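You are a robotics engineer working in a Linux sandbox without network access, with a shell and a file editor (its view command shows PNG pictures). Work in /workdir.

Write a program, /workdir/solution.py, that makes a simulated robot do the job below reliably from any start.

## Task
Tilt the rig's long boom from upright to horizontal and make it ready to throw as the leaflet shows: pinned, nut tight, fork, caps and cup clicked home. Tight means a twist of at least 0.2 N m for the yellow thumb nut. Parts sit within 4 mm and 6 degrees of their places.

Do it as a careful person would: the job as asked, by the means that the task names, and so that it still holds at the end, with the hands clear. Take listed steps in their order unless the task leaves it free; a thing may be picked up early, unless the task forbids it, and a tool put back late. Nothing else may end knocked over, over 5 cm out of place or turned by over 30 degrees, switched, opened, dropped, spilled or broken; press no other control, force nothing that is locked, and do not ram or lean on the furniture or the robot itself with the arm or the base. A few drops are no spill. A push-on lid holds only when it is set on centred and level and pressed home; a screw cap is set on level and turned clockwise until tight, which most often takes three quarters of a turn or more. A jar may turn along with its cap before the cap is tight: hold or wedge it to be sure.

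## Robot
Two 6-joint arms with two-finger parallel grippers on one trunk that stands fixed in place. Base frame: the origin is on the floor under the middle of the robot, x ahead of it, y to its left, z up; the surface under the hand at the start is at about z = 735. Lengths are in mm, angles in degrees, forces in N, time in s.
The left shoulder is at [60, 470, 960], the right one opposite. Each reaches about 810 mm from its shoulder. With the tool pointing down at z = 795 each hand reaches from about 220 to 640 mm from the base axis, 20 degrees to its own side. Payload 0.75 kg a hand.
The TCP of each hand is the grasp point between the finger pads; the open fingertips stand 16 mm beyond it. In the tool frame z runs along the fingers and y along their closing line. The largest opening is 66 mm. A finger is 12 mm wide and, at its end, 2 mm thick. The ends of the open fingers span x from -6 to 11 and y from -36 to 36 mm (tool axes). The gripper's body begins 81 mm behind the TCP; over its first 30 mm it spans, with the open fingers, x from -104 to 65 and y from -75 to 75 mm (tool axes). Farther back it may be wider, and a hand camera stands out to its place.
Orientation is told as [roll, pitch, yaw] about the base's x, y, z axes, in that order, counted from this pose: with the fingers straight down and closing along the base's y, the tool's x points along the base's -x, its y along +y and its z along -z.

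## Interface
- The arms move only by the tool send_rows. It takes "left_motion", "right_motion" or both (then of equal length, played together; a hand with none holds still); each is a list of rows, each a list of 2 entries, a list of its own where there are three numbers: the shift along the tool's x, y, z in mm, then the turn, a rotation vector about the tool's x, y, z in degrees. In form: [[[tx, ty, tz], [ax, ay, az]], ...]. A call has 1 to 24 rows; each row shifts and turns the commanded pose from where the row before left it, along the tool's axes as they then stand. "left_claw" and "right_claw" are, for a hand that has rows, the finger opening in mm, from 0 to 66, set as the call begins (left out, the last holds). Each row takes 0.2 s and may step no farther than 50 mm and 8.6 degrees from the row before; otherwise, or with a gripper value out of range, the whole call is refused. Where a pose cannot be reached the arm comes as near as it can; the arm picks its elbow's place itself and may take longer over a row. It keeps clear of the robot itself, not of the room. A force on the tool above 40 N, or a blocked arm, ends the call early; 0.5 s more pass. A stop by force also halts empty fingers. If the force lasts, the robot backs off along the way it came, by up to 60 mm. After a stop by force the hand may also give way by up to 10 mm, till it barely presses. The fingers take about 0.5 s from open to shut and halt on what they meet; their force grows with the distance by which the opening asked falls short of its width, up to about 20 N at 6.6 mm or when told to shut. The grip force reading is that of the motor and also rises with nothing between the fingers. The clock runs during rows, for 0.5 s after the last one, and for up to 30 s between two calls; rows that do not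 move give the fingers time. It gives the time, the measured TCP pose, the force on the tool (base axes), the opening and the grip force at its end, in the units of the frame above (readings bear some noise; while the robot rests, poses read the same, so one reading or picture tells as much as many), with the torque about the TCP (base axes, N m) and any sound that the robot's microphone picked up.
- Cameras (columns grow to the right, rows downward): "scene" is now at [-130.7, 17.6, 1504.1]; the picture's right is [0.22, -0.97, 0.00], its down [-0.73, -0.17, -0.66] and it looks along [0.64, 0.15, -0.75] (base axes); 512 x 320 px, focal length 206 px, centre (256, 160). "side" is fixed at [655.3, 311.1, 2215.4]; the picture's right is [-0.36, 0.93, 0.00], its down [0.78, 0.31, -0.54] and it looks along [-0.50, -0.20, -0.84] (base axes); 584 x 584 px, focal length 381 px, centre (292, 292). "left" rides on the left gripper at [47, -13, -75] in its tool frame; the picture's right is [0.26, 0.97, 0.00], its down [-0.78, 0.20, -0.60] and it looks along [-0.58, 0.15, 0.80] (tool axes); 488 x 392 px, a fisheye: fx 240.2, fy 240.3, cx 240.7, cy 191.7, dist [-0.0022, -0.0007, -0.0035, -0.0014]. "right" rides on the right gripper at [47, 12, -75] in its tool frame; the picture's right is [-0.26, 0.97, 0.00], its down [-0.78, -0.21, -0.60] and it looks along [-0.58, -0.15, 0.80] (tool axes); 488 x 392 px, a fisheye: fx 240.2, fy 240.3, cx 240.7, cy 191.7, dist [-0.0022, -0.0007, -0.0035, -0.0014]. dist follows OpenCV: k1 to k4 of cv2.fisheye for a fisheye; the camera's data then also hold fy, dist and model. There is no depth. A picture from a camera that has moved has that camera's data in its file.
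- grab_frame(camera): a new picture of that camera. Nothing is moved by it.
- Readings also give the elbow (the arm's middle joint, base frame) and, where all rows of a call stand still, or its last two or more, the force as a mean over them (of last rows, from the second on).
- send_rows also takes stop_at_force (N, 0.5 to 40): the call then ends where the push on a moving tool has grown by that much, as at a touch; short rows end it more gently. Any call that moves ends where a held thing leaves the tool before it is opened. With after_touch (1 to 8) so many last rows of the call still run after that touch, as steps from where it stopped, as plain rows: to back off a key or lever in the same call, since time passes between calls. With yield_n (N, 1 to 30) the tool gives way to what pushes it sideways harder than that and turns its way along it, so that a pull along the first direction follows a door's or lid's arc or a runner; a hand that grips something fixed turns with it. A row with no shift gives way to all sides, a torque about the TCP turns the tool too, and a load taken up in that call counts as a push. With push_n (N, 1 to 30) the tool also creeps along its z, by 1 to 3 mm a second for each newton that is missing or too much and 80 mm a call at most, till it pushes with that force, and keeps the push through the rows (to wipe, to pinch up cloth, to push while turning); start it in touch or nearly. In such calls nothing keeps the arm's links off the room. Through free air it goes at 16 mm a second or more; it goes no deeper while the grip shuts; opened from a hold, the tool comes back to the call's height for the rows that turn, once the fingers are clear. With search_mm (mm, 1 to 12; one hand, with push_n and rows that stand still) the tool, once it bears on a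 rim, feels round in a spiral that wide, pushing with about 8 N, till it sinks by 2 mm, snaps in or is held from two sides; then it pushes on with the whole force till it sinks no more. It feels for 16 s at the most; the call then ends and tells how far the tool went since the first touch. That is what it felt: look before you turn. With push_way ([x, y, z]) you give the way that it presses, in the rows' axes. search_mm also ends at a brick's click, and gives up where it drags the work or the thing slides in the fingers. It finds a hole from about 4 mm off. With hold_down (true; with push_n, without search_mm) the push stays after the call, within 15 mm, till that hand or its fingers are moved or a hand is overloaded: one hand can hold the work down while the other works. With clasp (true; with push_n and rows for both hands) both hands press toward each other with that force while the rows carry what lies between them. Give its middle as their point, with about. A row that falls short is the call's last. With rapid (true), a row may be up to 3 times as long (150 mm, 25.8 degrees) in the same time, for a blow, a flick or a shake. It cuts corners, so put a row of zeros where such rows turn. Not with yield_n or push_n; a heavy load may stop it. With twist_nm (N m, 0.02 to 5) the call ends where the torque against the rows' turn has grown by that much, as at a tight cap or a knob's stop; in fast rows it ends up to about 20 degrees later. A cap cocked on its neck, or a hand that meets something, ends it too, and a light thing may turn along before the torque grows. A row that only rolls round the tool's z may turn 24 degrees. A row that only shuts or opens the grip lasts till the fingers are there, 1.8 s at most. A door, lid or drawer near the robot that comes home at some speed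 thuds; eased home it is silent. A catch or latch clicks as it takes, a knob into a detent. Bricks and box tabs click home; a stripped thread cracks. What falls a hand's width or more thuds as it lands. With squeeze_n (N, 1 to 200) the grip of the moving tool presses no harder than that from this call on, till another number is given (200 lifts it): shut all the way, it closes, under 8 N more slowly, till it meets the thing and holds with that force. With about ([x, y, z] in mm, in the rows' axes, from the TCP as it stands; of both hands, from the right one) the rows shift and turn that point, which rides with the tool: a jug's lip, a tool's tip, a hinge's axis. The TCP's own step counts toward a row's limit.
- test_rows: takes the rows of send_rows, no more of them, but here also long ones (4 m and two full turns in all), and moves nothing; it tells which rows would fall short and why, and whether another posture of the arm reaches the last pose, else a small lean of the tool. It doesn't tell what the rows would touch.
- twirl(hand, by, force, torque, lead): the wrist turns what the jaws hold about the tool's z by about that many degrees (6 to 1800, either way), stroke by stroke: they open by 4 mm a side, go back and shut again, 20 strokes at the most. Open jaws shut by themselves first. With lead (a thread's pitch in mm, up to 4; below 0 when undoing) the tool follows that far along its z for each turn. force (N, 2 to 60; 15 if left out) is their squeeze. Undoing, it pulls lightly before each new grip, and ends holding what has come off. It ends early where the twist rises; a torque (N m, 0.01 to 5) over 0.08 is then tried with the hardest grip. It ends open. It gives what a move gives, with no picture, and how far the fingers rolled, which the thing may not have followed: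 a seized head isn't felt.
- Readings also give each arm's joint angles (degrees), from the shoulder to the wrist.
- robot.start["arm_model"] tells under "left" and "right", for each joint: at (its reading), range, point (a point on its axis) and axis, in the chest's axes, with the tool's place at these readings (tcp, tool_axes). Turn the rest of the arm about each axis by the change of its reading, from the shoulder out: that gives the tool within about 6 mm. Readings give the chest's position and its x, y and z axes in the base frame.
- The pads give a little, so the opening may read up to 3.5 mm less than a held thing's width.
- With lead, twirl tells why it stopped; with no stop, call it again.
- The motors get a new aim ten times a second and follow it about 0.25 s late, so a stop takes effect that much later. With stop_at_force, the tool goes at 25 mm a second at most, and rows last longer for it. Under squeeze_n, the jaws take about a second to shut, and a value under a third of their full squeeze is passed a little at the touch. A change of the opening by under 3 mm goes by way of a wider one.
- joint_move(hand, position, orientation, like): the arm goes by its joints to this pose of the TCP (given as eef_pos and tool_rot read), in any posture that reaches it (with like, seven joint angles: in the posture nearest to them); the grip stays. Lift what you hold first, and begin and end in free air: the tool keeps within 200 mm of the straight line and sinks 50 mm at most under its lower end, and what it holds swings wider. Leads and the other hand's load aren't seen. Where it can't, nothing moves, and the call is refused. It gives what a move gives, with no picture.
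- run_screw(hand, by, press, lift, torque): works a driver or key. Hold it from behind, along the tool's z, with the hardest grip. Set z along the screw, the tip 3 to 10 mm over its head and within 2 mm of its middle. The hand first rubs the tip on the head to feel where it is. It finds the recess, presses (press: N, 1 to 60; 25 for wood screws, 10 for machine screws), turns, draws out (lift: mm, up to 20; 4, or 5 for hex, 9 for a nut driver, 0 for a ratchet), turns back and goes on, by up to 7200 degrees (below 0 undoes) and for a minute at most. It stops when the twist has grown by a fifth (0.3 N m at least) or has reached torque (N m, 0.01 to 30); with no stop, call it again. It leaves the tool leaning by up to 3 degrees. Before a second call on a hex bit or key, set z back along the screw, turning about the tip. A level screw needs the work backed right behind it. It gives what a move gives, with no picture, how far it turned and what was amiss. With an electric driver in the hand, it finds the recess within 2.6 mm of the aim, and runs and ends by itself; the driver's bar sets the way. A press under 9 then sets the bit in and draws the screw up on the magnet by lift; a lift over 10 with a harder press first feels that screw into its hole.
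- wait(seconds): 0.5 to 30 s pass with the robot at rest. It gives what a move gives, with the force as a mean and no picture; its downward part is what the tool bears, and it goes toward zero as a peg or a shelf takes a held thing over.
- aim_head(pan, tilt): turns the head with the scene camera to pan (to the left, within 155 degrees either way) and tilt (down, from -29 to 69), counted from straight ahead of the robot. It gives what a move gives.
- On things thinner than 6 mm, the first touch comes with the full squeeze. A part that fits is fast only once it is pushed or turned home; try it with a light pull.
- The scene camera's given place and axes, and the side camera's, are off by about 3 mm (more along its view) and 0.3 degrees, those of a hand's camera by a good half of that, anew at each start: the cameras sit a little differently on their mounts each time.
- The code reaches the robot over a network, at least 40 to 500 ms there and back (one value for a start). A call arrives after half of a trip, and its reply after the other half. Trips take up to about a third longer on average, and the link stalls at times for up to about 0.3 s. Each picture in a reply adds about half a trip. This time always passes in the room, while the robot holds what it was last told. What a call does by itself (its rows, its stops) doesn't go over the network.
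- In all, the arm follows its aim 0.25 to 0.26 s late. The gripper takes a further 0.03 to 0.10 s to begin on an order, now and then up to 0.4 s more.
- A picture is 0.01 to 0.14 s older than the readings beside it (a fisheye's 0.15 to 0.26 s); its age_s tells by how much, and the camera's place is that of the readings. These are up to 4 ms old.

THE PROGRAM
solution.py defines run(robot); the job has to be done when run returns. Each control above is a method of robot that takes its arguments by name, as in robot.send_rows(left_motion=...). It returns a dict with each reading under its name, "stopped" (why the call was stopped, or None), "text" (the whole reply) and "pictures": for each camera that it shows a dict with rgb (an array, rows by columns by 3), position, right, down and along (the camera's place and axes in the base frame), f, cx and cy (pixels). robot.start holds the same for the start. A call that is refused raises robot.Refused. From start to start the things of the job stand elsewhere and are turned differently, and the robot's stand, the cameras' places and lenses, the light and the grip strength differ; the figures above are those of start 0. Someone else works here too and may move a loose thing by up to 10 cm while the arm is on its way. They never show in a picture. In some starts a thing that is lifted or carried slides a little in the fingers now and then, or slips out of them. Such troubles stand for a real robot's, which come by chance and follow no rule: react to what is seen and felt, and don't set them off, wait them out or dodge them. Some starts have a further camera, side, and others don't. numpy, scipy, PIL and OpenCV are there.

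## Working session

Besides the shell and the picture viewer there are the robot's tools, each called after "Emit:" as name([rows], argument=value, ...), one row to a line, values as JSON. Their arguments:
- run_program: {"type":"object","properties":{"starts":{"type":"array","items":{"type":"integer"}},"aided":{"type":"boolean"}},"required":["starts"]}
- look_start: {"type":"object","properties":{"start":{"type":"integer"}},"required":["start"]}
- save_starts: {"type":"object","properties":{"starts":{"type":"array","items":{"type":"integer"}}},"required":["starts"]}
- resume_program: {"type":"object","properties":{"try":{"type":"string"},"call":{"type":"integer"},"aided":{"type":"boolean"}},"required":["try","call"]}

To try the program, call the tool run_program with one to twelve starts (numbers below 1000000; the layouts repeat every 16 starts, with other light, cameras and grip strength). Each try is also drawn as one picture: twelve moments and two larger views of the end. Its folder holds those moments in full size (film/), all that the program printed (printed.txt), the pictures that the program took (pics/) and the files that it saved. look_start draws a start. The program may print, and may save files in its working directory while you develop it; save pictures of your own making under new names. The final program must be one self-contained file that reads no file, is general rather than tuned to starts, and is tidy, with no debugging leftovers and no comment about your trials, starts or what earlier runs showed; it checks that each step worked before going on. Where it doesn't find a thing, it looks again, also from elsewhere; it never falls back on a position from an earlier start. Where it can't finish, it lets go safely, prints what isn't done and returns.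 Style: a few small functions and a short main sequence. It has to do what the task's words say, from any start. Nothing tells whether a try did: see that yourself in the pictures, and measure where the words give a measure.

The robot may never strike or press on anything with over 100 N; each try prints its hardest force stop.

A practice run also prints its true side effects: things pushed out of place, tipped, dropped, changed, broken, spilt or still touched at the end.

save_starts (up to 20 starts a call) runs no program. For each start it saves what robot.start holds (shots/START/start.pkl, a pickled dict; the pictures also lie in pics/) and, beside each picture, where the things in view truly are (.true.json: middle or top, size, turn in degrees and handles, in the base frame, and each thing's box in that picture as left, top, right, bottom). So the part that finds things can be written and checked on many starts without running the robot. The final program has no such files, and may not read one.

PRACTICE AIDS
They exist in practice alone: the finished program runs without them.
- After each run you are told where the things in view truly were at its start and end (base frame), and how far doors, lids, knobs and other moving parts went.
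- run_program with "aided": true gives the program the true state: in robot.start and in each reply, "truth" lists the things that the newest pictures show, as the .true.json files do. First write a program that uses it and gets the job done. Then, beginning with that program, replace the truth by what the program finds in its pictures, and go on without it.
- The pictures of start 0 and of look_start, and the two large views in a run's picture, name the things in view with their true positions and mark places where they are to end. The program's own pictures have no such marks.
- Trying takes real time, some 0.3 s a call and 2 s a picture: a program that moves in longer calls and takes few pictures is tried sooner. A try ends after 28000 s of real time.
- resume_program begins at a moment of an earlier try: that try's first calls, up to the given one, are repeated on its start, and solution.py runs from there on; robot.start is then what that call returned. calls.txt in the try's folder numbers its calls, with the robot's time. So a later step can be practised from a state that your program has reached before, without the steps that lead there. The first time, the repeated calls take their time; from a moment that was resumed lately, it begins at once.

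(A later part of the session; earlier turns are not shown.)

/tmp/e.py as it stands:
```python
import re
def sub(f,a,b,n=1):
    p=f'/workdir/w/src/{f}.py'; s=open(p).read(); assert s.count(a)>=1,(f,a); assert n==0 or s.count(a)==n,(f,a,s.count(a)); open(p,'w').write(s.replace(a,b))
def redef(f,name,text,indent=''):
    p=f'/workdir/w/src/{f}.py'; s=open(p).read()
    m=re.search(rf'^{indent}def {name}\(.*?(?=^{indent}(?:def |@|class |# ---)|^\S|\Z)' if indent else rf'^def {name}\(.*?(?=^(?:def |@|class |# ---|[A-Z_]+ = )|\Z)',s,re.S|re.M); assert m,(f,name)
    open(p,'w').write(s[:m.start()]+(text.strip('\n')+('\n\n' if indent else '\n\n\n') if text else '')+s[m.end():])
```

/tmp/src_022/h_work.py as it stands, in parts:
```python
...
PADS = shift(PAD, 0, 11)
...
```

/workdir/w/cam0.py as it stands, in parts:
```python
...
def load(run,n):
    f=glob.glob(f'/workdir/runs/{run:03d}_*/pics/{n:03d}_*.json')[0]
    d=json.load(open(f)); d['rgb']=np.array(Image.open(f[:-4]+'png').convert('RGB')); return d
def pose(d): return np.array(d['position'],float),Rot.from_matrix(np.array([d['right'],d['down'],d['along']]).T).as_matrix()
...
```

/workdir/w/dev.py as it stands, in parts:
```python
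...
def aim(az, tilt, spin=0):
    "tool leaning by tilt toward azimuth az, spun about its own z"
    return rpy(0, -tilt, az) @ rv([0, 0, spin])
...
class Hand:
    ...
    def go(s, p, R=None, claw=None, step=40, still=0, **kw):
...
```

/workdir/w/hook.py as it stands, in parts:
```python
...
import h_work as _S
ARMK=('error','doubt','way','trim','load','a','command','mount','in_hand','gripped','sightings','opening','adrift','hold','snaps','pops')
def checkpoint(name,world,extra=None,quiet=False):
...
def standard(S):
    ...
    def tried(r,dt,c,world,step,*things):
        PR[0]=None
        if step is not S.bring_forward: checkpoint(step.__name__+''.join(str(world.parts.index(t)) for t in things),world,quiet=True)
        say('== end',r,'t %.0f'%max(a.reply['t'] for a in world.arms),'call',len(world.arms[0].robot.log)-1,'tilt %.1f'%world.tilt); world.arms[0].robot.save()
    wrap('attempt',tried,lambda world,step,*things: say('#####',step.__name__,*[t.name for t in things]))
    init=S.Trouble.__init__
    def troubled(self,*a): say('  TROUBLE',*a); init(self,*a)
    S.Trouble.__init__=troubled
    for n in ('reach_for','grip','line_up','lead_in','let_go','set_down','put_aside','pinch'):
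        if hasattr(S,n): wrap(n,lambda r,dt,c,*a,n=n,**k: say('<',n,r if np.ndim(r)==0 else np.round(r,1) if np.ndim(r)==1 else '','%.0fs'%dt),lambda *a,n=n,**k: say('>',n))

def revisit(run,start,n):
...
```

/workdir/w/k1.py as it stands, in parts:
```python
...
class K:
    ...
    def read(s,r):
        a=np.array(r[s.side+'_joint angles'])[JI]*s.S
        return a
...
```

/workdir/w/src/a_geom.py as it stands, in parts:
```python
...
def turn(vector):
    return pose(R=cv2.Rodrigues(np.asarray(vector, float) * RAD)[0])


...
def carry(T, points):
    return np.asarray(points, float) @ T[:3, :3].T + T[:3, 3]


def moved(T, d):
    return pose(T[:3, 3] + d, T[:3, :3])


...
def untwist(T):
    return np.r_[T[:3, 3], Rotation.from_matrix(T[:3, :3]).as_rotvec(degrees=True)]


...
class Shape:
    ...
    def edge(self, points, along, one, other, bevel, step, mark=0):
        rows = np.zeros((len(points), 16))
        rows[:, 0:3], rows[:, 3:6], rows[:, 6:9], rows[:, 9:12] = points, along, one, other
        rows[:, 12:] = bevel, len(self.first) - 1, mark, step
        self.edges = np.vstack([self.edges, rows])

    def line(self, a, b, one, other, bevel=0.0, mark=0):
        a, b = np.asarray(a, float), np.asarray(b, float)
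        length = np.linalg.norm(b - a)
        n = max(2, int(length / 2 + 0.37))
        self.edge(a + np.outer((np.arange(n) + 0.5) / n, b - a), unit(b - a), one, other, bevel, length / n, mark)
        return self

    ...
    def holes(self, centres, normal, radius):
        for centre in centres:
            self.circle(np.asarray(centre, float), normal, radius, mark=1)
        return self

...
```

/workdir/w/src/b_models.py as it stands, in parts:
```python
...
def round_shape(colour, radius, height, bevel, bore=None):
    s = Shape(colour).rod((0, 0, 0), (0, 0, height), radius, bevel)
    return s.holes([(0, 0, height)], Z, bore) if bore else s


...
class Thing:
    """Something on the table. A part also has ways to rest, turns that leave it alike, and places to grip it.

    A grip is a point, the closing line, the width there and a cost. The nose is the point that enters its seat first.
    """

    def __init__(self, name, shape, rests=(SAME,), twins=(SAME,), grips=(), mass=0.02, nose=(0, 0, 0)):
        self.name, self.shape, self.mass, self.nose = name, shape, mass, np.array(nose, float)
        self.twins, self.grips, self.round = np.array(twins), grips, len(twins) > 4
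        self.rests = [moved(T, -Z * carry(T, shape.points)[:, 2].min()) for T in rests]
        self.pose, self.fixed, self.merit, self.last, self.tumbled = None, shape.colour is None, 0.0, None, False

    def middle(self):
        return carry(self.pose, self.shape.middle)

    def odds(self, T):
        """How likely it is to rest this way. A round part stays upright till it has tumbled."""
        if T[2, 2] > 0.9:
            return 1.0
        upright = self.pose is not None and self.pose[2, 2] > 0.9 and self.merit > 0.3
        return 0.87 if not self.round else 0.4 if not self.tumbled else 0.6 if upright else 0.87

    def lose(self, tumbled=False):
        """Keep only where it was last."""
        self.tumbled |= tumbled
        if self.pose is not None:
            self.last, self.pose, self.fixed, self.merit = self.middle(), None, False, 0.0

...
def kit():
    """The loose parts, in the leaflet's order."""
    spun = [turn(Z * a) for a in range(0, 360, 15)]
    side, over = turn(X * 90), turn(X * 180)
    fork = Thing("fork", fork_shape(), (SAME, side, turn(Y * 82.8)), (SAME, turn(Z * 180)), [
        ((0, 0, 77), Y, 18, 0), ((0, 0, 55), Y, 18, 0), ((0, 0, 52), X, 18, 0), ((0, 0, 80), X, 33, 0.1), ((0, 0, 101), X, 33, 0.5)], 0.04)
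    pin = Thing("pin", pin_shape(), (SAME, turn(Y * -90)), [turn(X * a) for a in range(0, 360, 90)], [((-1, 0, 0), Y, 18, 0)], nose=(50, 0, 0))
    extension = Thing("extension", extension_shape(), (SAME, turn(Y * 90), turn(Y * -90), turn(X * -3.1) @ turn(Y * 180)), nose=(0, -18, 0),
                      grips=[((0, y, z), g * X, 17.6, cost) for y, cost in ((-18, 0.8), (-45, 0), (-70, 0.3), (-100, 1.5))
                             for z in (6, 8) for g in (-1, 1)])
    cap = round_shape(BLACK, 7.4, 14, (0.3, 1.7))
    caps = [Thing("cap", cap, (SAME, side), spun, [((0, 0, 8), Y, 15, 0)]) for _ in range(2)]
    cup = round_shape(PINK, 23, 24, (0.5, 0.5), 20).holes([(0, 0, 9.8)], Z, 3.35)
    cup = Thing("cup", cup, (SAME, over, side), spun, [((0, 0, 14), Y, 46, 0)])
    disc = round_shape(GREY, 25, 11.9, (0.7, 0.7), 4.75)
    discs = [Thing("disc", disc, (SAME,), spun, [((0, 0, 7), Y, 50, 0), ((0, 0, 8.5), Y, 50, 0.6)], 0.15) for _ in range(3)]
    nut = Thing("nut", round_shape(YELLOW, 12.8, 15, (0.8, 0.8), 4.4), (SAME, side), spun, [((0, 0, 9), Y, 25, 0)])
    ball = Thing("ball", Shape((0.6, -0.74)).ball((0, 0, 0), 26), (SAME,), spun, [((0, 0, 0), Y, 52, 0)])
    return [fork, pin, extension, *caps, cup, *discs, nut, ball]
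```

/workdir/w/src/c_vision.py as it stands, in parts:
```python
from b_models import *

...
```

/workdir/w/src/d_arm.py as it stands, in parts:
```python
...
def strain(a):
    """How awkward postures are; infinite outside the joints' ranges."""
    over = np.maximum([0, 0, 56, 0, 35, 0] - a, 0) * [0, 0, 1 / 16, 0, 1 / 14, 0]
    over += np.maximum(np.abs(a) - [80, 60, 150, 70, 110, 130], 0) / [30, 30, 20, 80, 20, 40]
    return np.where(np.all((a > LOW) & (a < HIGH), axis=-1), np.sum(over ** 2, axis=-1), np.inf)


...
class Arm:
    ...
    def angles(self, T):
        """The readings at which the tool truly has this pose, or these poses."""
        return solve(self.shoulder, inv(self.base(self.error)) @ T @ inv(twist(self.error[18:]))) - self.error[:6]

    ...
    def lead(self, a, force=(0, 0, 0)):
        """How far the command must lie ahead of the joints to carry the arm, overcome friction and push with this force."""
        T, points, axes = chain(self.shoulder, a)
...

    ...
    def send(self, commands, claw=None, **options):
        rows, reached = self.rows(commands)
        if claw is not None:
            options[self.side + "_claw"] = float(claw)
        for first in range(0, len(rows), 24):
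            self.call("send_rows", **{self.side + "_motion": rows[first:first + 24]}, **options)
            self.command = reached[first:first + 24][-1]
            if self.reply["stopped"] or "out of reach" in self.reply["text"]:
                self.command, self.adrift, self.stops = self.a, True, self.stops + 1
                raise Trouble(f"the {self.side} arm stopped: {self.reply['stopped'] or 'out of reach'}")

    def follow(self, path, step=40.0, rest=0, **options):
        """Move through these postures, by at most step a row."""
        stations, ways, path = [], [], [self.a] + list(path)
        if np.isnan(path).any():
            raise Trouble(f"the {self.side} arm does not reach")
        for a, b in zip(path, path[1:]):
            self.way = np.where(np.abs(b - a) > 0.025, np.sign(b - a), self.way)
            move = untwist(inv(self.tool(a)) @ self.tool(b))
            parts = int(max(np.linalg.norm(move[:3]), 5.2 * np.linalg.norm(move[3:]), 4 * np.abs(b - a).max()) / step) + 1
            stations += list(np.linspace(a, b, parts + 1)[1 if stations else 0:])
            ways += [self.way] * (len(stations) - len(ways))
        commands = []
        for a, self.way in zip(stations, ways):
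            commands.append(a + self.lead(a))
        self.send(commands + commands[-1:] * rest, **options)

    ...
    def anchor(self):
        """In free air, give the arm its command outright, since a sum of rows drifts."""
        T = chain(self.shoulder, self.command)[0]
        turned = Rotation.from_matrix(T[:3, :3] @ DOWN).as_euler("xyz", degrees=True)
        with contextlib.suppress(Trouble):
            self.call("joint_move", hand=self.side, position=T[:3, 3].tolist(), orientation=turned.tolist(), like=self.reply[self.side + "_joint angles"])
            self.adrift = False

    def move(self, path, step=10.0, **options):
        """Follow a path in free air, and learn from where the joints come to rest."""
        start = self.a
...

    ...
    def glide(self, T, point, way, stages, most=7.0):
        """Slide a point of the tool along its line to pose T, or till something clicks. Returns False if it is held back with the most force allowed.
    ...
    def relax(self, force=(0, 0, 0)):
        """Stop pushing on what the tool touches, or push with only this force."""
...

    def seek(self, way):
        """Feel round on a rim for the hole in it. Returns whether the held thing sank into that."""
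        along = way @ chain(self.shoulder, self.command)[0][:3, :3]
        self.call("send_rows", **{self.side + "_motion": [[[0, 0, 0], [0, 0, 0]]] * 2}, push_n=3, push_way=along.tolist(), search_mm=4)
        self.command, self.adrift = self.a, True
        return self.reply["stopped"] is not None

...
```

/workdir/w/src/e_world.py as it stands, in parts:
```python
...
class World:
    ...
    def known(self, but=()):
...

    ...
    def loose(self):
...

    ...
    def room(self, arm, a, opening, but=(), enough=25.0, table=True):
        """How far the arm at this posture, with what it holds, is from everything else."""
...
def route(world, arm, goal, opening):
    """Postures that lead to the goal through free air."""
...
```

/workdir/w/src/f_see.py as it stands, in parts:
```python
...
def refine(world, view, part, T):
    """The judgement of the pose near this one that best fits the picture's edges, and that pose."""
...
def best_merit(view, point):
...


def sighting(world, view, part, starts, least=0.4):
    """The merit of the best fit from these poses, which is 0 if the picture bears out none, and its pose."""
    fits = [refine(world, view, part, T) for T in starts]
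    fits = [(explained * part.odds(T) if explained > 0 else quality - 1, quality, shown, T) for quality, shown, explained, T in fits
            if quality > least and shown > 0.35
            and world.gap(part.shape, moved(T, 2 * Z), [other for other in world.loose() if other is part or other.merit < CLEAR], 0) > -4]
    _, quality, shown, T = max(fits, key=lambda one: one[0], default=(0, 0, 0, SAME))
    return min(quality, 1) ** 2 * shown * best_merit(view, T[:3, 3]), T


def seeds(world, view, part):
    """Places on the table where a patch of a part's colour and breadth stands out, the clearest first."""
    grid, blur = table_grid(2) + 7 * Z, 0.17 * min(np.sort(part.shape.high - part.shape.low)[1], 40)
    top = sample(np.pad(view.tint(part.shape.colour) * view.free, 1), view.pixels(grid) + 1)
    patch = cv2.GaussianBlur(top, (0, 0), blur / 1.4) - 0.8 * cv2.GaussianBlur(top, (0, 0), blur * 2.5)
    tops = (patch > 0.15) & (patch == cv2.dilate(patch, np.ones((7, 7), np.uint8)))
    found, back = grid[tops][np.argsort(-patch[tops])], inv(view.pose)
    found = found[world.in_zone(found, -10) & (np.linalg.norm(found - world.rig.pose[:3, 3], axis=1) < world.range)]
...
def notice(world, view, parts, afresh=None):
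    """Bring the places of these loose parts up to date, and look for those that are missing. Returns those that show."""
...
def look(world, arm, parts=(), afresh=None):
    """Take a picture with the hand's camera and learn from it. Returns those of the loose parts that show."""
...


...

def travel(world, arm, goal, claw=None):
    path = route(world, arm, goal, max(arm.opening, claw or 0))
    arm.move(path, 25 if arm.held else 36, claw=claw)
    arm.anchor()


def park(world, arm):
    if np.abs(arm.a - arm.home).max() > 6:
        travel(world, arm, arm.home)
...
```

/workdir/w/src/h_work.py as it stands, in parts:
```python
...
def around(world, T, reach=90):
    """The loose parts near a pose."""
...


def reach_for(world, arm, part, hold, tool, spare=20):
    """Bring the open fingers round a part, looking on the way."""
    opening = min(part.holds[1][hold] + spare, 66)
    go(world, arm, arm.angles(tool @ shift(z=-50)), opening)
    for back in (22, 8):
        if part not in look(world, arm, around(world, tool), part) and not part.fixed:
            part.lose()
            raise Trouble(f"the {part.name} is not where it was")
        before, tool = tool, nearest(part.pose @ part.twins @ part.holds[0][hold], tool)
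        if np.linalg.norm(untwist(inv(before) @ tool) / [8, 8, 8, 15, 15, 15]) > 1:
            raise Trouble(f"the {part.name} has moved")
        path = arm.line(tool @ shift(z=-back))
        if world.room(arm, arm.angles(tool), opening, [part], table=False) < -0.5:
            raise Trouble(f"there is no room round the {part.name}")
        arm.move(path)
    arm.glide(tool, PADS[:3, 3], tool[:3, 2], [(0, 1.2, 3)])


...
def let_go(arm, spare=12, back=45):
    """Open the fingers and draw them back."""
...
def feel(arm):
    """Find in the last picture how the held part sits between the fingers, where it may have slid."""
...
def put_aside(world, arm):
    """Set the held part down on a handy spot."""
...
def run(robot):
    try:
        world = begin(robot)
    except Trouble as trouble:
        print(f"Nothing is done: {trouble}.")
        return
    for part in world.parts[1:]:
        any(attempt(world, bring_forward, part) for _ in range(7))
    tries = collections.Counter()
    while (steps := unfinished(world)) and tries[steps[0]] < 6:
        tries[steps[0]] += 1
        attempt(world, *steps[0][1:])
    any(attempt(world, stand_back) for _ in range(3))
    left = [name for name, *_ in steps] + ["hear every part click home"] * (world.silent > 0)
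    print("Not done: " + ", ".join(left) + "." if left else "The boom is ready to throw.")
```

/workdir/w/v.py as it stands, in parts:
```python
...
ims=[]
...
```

```bash
cd /workdir/w; cat > /tmp/x.py <<'E'
exec(open('/tmp/e.py').read())
sub('b_models','''    nut = Thing("nut", round_shape(YELLOW, 12.8, 15, (0.8, 0.8), 4.4), (SAME, side),''','''    nut = round_shape(YELLOW, 12.5, 15, (0.8, 0.8), 6.15).holes([(0, 0, 14.1)], Z, 4.2)
    nut = Thing("nut", nut, (SAME, side),''')
sub('b_models','''    A grip is a point, the closing line, the width there and a cost. The nose is the point that enters its seat first.
''','''    A grip is a point, the closing line, the width there and a cost. The nose is the point that enters its seat first,
    and the pitch is the step from one hole of a row to the next.
''')
sub('b_models','mass=0.02, nose=(0, 0, 0)):','mass=0.02, nose=(0, 0, 0), pitch=(0, 0, 0)):')
sub('b_models','self.name, self.shape, self.mass, self.nose = name, shape, mass, np.array(nose, float)','self.name, self.shape, self.mass, self.nose, self.pitch = name, shape, mass, np.array(nose, float), pitch')
sub('b_models','''(SAME, turn(Z * 180)), [
        ((0, 0, 77)''','''(SAME, turn(Z * 180)), mass=0.04, pitch=10 * Z, grips=[
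        ((0, 0, 77)''')
sub('b_models','((0, 0, 101), X, 33, 0.5)], 0.04)','((0, 0, 101), X, 33, 0.5)])')
sub('b_models',''' nose=(0, -18, 0),
                      grips=''','''
                      nose=(0, -18, 0), pitch=10 * Y,
                      grips=''')
redef('f_see','sighting','''
def sighting(world, view, part, starts, least=0.4):
    """The merit of the best fit from these poses, which is 0 if the picture bears out none, and its pose.

    A row of holes also fits a hole or two out of step, so the best fits are tried again from there.
    """
    fits = [refine(world, view, part, T) for T in starts]
    for quality, _, _, T in sorted(fits, key=lambda one: -one[2])[:3]:
        step = T[:3, :3] @ part.pitch * [1, 1, 0]
        if quality > least and np.linalg.norm(step) > 5:
            fits += [refine(world, view, part, moved(T, k * step)) for k in (-2, -1, 1, 2)]
    fits = [(explained * part.odds(T) if explained > 0 else quality - 1, quality, shown, T) for quality, shown, explained, T in fits
            if quality > least and shown > 0.35
            and world.gap(part.shape, moved(T, 2 * Z), [other for other in world.loose() if other is part or other.merit < CLEAR], 0) > -4]
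    _, quality, shown, T = max(fits, key=lambda one: one[0], default=(0, 0, 0, SAME))
    return min(quality, 1) ** 2 * shown * best_merit(view, T[:3, 3]), T
''')
sub('d_arm','''                self.command, self.adrift, self.stops = self.a, True, self.stops + 1
''','''                self.stops += 1
                self.halted()
''')
sub('d_arm','''    def follow(self, path,''','''    def halted(self):
        """The arm now holds itself where it is, by a command that is only roughly known."""
        self.way, self.adrift = np.zeros(6), True
        self.command = self.a + self.lead(self.a)

    def follow(self, path,''')
sub('d_arm','''        self.command, self.adrift = self.a, True
''','''        self.halted()
''')
redef('f_see','travel','''
def travel(world, arm, goal, claw=None):
    if arm.adrift:
        arm.anchor()
    path = route(world, arm, goal, max(arm.opening, claw or 0))
    arm.move(path, 25 if arm.held else 36, claw=claw)
    arm.anchor()
''')
sub('h_work','''    arm.glide(tool, PADS[:3, 3], tool[:3, 2], [(0, 1.2, 3)])
''','''    if not arm.glide(tool, PADS[:3, 3], tool[:3, 2], [(0, 1.2, 3)]):
        arm.relax()
''')
redef('h_work','set_down','''
def laying(world, arm, T, planned):
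    """The tool's pose that lays the held part at pose T. One that has turned too far in the fingers is let down on its edge."""
    tool = aim(arm, T, planned)
    a, turned = arm.angles(tool), np.linalg.norm(untwist(inv(planned) @ tool)[3:])
    if np.isfinite(strain(a)) and world.room(arm, a, arm.opening + 12, [arm.held], table=turned > 12) > (3 if turned > 12 else -3):
        return tool
    return moved(planned, Z * (TABLE - carry(planned @ arm.in_hand, arm.held.shape.points)[:, 2].min()))


def set_down(world, arm, T, planned):
    """Lay the held part on the table at this pose."""
    part = arm.held
    go(world, arm, arm.angles(moved(laying(world, arm, T, planned), Z * 30)))
    look(world, arm, around(world, T))
    feel(arm)
    tool = laying(world, arm, T, planned)
    arm.move(arm.line(moved(tool, Z * 22)))
    arm.move(arm.line(moved(tool, Z * 8)))
    arm.glide(tool, PADS[:3, 3], -Z, [(-2, 3, 3)])
    let_go(arm)
    part.pose, part.tumbled = T, part.pose[2, 2] < 0.9
    if part not in look(world, arm, [part], part):
        part.lose(tumbled=True)
''')
sub('h_work','tries[steps[0]] < 6','tries[steps[0]] < 10')
sub('h_work','''    left = [name for name, *_ in steps] + ["hear every part click home"] * (world.silent > 0)
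    print("Not done: " + ", ".join(left) + "." if left else "The boom is ready to throw.")''','''    print("Not done: " + ", ".join(name for name, *_ in steps) + "." if steps else "The boom is ready to throw.")
    if world.silent:
        print(f"Clicks not heard, though the parts were pressed home again: {world.silent}.")''')
E
python - < /tmp/x.py; cat > /tmp/x.py <<'E'
import hook,numpy as np,time
from hook import _S as S
for n in range(21,29):
    W,arm=hook.revisit(31,33,n)
    p=W.parts[2]; b=p.pose.copy(); t=time.time()
    S.notice(W,arm.view,[p],p)
    print(n,S.untwist(p.pose).round(1),p.middle().round(1),round(p.merit,2),'%.1fs'%(time.time()-t))
E
python - < /tmp/x.py; cat /tmp/v.py; cat pack.py; cat wrapper.py
```

```text
21 [ 427.  -208.6  735.    -0.    -0.  -141.6] [ 383.9 -154.3  744. ] 0.47 0.8s
22 [333.3 -90.6 735.    0.    0.   38.3] [ 376.3 -144.9  744. ] 1.0 0.3s
23 [332.7 -90.2 735.    0.    0.   38.4] [ 375.8 -144.6  744. ] 1.0 0.3s
24 [332.7 -90.3 735.    0.    0.   38.4] [ 375.8 -144.6  744. ] 1.0 0.3s
25 [332.9 -90.6 735.    0.    0.   38.4] [ 376.  -144.9  744. ] 1.0 0.3s
26 [332.7 -90.7 735.    0.    0.   38.4] [ 375.8 -145.   744. ] 1.0 0.3s
27 [332.8 -90.3 735.    0.    0.   38.3] [ 375.8 -144.7  744. ] 1.0 0.3s
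28 [332.9 -90.5 735.    0.    0.   38.4] [ 376.  -144.9  744. ] 1.0 0.3s
import sys,os; sys.path[:0]=['/workdir/w','/workdir/w/src']
from hook import *
from sv import true_parts
import h_work as S
jobs=[(29,24),(29,36),(29,38),(29,48),(28,19),(28,20),(28,22),(28,34),(28,46),(28,32)][int(os.environ['K'])::2]
for r,s in jobs:
    tgt=None; inr=False; out=[]; low=[]
    for l in open(f'/workdir/runs/{r:03d}_start{s}/trace.txt'):
        if l.startswith('pick '): tgt=l.split()[1]; inr=True
        elif l.startswith(('< reach_for','== end')): inr=False
        elif l.startswith('look') and l.split()[2].isdigit():
            n=int(l.split()[2])
            if not inr and n>14: continue
            W,arm=revisit(r,s,n); v=arm.view; tp=true_parts(s,W)
            if inr:
                c=[p for p in W.loose() if p.name==tgt and p.pose is not None]
                if not c: continue
                p=min(c,key=lambda p:np.linalg.norm(p.middle()-arm.tool()[:3,3])); was=p.pose.copy()
                ok=S.track(W,v,p,True)
                if not ok or p.merit<0.3 or abs(p.pose[2,2]-was[2,2])>.3: low.append('%d:%s %d %.2f %s'%(n,tgt,ok,p.merit,'' if not ok else '%.0f>%.0f'%(was[2,2],p.pose[2,2])))
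            else:
                before={p:p.pose for p in W.loose()}
                S.notice(W,v,W.loose())
                for p in W.loose():
                    if p.pose is None or p.pose is before[p]: continue
                    e=min([np.linalg.norm(p.middle()-q) for nm,q,y in tp if nm==p.name]+[999])
                    if (e>15 and p.merit>.03) or (p.round and p.pose[2,2]<.9): out.append('%d:%s %.2f:%.0f up%.0f'%(n,p.name,p.merit,e,p.pose[2,2]))
    print(r,s,'LOW',low,'\n    OFF',out,flush=True)
import glob,re,sys
out=[]
for f in sorted(glob.glob('/workdir/w/src/[a-z]_*.py')):
    s=open(f).read()
    s=re.sub(r'^from [a-z]_[a-z]+ import \*\n+','',s)
    out.append(s.rstrip('\n'))
s='\n\n\n'.join(out)+'\n'
s=s.replace("    arm.aimed()\n    return firm, others\n","    arm.aimed()\n")
open(sys.argv[1],'w').write(s)
print(len(s.split('\n')),'lines')
import sys; sys.path[:0]=['/workdir/w','/workdir/w/src']
from hook import *
import h_work as S
standard(S)
def run(robot):
    robot=Log(robot)
    try: S.run(robot)
    finally: robot.save(); say('cpu %.0f'%time.process_time())
```

```bash
cd /workdir/w; python - < /tmp/smoke.py | tail -1; python pack.py /tmp/sol.py; python lint.py /tmp/sol.py | grep -v 'unused local'; head -75 /tmp/sol.py; awk 'length>150' /tmp/sol.py | cut -c1-60; cat /tmp/smoke.py; grep -n -A6 'extension = Thing' /tmp/sol.py
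```

```text
2143 lines
unused globals {'run'}
{'__dict__'}
"""Ready the throwing boom: fork, boom, pin, extension, caps, cup, discs, nut and ball.

Lengths are in mm and angles in degrees. A pose is a 4 x 4 matrix.
"""
import collections
import contextlib
import copy
import functools
import itertools

import cv2
import numpy as np
from scipy.linalg import block_diag
from scipy.spatial import ConvexHull
from scipy.spatial.transform import Rotation

X, Y, Z = np.eye(3)
RAD = np.pi / 180
TABLE = 735.0


# ---------------------------------------------------------------- poses

def unit(v):
    v = np.asarray(v, float)
    return v / np.maximum(np.linalg.norm(v, axis=-1, keepdims=True), 1e-9)


def pose(p=(0, 0, 0), R=np.eye(3)):
    T = np.eye(4)
    T[:3, :3], T[:3, 3] = R, p
    return T


def shift(x=0.0, y=0.0, z=0.0):
    return pose((x, y, z))


def turn(vector):
    return pose(R=cv2.Rodrigues(np.asarray(vector, float) * RAD)[0])


def inv(T):
    return pose(-T[:3, 3] @ T[:3, :3], T[:3, :3].T)


def carry(T, points):
    return np.asarray(points, float) @ T[:3, :3].T + T[:3, 3]


def moved(T, d):
    return pose(T[:3, 3] + d, T[:3, :3])


def twist(x):
    """The pose of a shift and a rotation vector."""
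    return pose(x[:3], turn(x[3:6])[:3, :3])


def untwist(T):
    return np.r_[T[:3, 3], Rotation.from_matrix(T[:3, :3]).as_rotvec(degrees=True)]


def angle(a, b):
    return np.arccos(np.clip(unit(a) @ unit(b), -1, 1)) / RAD


def between(a, b):
    """The shortest turn that takes direction a to direction b."""
    axis = np.cross(a, b)
    if np.linalg.norm(axis) < 1e-6:
        axis = np.cross(a, X if abs(unit(a)[0]) < 0.7 else Y)
    return turn(unit(axis) * angle(a, b))


            self.call("joint_move", hand=self.side, position
# plays solution.py against a crude stand-in that echoes commands and serves recorded pictures
import sys,os,runpy,pickle,numpy as np
sys.path[:0]=['/workdir/w/src']
from d_arm import pose,twist,Rotation,DOWN
os.makedirs('/tmp/smoke_start48',exist_ok=True); os.chdir('/tmp/smoke_start48')
if os.path.exists('trace.txt'): os.remove('trace.txt')
L=pickle.load(open('/workdir/runs/029_start48/log.pkl','rb'))
pics={c:[r['pictures'] for n,k,r in L if n=='grab_frame' and k['camera']==c] for c in ('scene','left','right')}
class Robot:
    class Refused(Exception): pass
    start=L[0][2]
    def __init__(s):
        s.r={k:v for k,v in s.start.items() if k!='pictures'}; s.n=0
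        s.T={h:pose(s.r[h+'_eef_pos'],Rotation.from_euler('xyz',s.r[h+'_tool_rot'],degrees=True).as_matrix()@DOWN) for h in ('left','right')}
    def reply(s):
        s.n+=1
        if s.n>int(os.environ.get('N',40)): print('smoke ok'); sys.exit()
        for h,T in s.T.items(): s.r[h+'_eef_pos']=T[:3,3].tolist(); s.r[h+'_tool_rot']=Rotation.from_matrix(T[:3,:3]@DOWN).as_euler('xyz',degrees=True).tolist()
        return dict(s.r,stopped=None,text='t: 1',pictures={})
    def send_rows(s,**k):
        for h in s.T:
            for t,w in k.get(h+'_motion',()): s.T[h]=s.T[h]@twist(np.r_[t,w])
        return s.reply()
    def joint_move(s,hand,position,orientation,like): s.T[hand]=pose(position,Rotation.from_euler('xyz',orientation,degrees=True).as_matrix()@DOWN); return s.reply()
    def wait(s,**k): return s.reply()
    aim_head=wait
    def grab_frame(s,camera): return dict(pictures=pics[camera].pop(0),text='',stopped=None)
runpy.run_path('/workdir/solution.py')['run'](Robot())
423:    extension = Thing("extension", extension_shape(), (SAME, turn(Y * 90), turn(Y * -90), turn(X * -3.1) @ turn(Y * 180)),
424-                      nose=(0, -18, 0), pitch=10 * Y,
425-                      grips=[((0, y, z), g * X, 17.6, cost) for y, cost in ((-18, 0.8), (-45, 0), (-70, 0.3), (-100, 1.5))
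426-                             for z in (6, 8) for g in (-1, 1)])
427-    cap = round_shape(BLACK, 7.4, 14, (0.3, 1.7))
428-    caps = [Thing("cap", cap, (SAME, side), spun, [((0, 0, 8), Y, 15, 0)]) for _ in range(2)]
429-    cup = round_shape(PINK, 23, 24, (0.5, 0.5), 20).holes([(0, 0, 9.8)], Z, 3.35)Traceback (most recent call last):
  File "<stdin>", line 7, in <module>
FileNotFoundError: [Errno 2] No such file or directory: '/workdir/runs/029_start48/log.pkl'
```

```bash
cd /workdir/w; cat > /tmp/x.py <<'E'
import hook,numpy as np,time,itertools
from hook import _S as S
W,arm=hook.revisit(31,45,73); S.feel(arm)
part=arm.held
def fake(world,arm,T,planned):
    t=S.laying(world,arm,T,planned); print(S.untwist(S.inv(planned)@t).round(1),arm.angles(t).round(),world.room(arm,arm.angles(t),60,[part]))
S.set_down=fake
for k in range(4): S.put_aside(W,arm)
arm.in_hand=arm.gripped
for k in range(2): S.put_aside(W,arm)
E
python - < /tmp/x.py
```

```text
[  3.5   0.  -13.1   0.    0.    0. ] [ -62.   55.   61.  -14.   61. -109.] 14.834719456865173
[  3.5   0.  -13.1   0.    0.    0. ] [-36.  35. 100.  -6.  60. -28.] 14.834719456864946
[  3.5   0.  -13.1   0.    0.    0. ] [-67.  49.  73.  15.  70.  41.] 13.24777765621269
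[  3.5   0.  -13.1   0.    0.    0. ] [-55.  28. 115.  23.  45.  53.] 14.834719456864832
[-0.1 -0.  -0.4  0.  -0.6 -0. ] [-53.  37. 100.  22.  48.  68.] 1.6430575437652806
[-0.1  0.  -0.4  0.  -0.6  0. ] [-62.  41.  93.  20.  53.  62.] 1.6430575437653943
```

```bash
cd /workdir/w; python - <<'E'
import pickle
d='/workdir/runs/031_start58/'
L=pickle.load(open(d+'log.pkl','rb'))[:150]
for n,k,r in L:
    if isinstance(r.get('pictures'),str): r['pictures']=pickle.load(open(d+r['pictures'],'rb'))
pickle.dump(L,open('/tmp/smoke_log.pkl','wb'))
exec(open('/tmp/e.py').read())
sub('d_arm','''orientation=turned.tolist(), like=''','''orientation=turned.tolist(),
                      like=''')
E
sed -i 's#/workdir/runs/029_start48/log.pkl#/tmp/smoke_log.pkl#' /tmp/smoke.py; python pack.py /workdir/solution.py; python - < /tmp/smoke.py | tail -3; rm -rf /tmp/src_032; cp -r src /tmp/src_032; df -h /workdir | tail -1
```

```text
2144 lines
/dev/vda        252G  3.5G   78G   5% /
Traceback (most recent call last):
  File "<stdin>", line 28, in <module>
  File "/workdir/solution.py", line 2130, in run
    world = begin(robot)
  File "/workdir/solution.py", line 1495, in begin
    survey(world, world.parts)
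    ~~~~~~^^^^^^^^^^^^^^^^^^^^
  File "/workdir/solution.py", line 1472, in survey
    look(world, arm, world.loose())
    ~~~~^^^^^^^^^^^^^^^^^^^^^^^^^^^
  File "/workdir/solution.py", line 1386, in look
    view = arm.photo()
  File "/workdir/solution.py", line 860, in photo
    self.view = View(self.robot.grab_frame(camera=self.side)["pictures"][self.side])
                     ~~~~~~~~~~~~~~~~~~~~~^^^^^^^^^^^^^^^^^^
  File "<stdin>", line 27, in grab_frame
IndexError: pop from empty list
```

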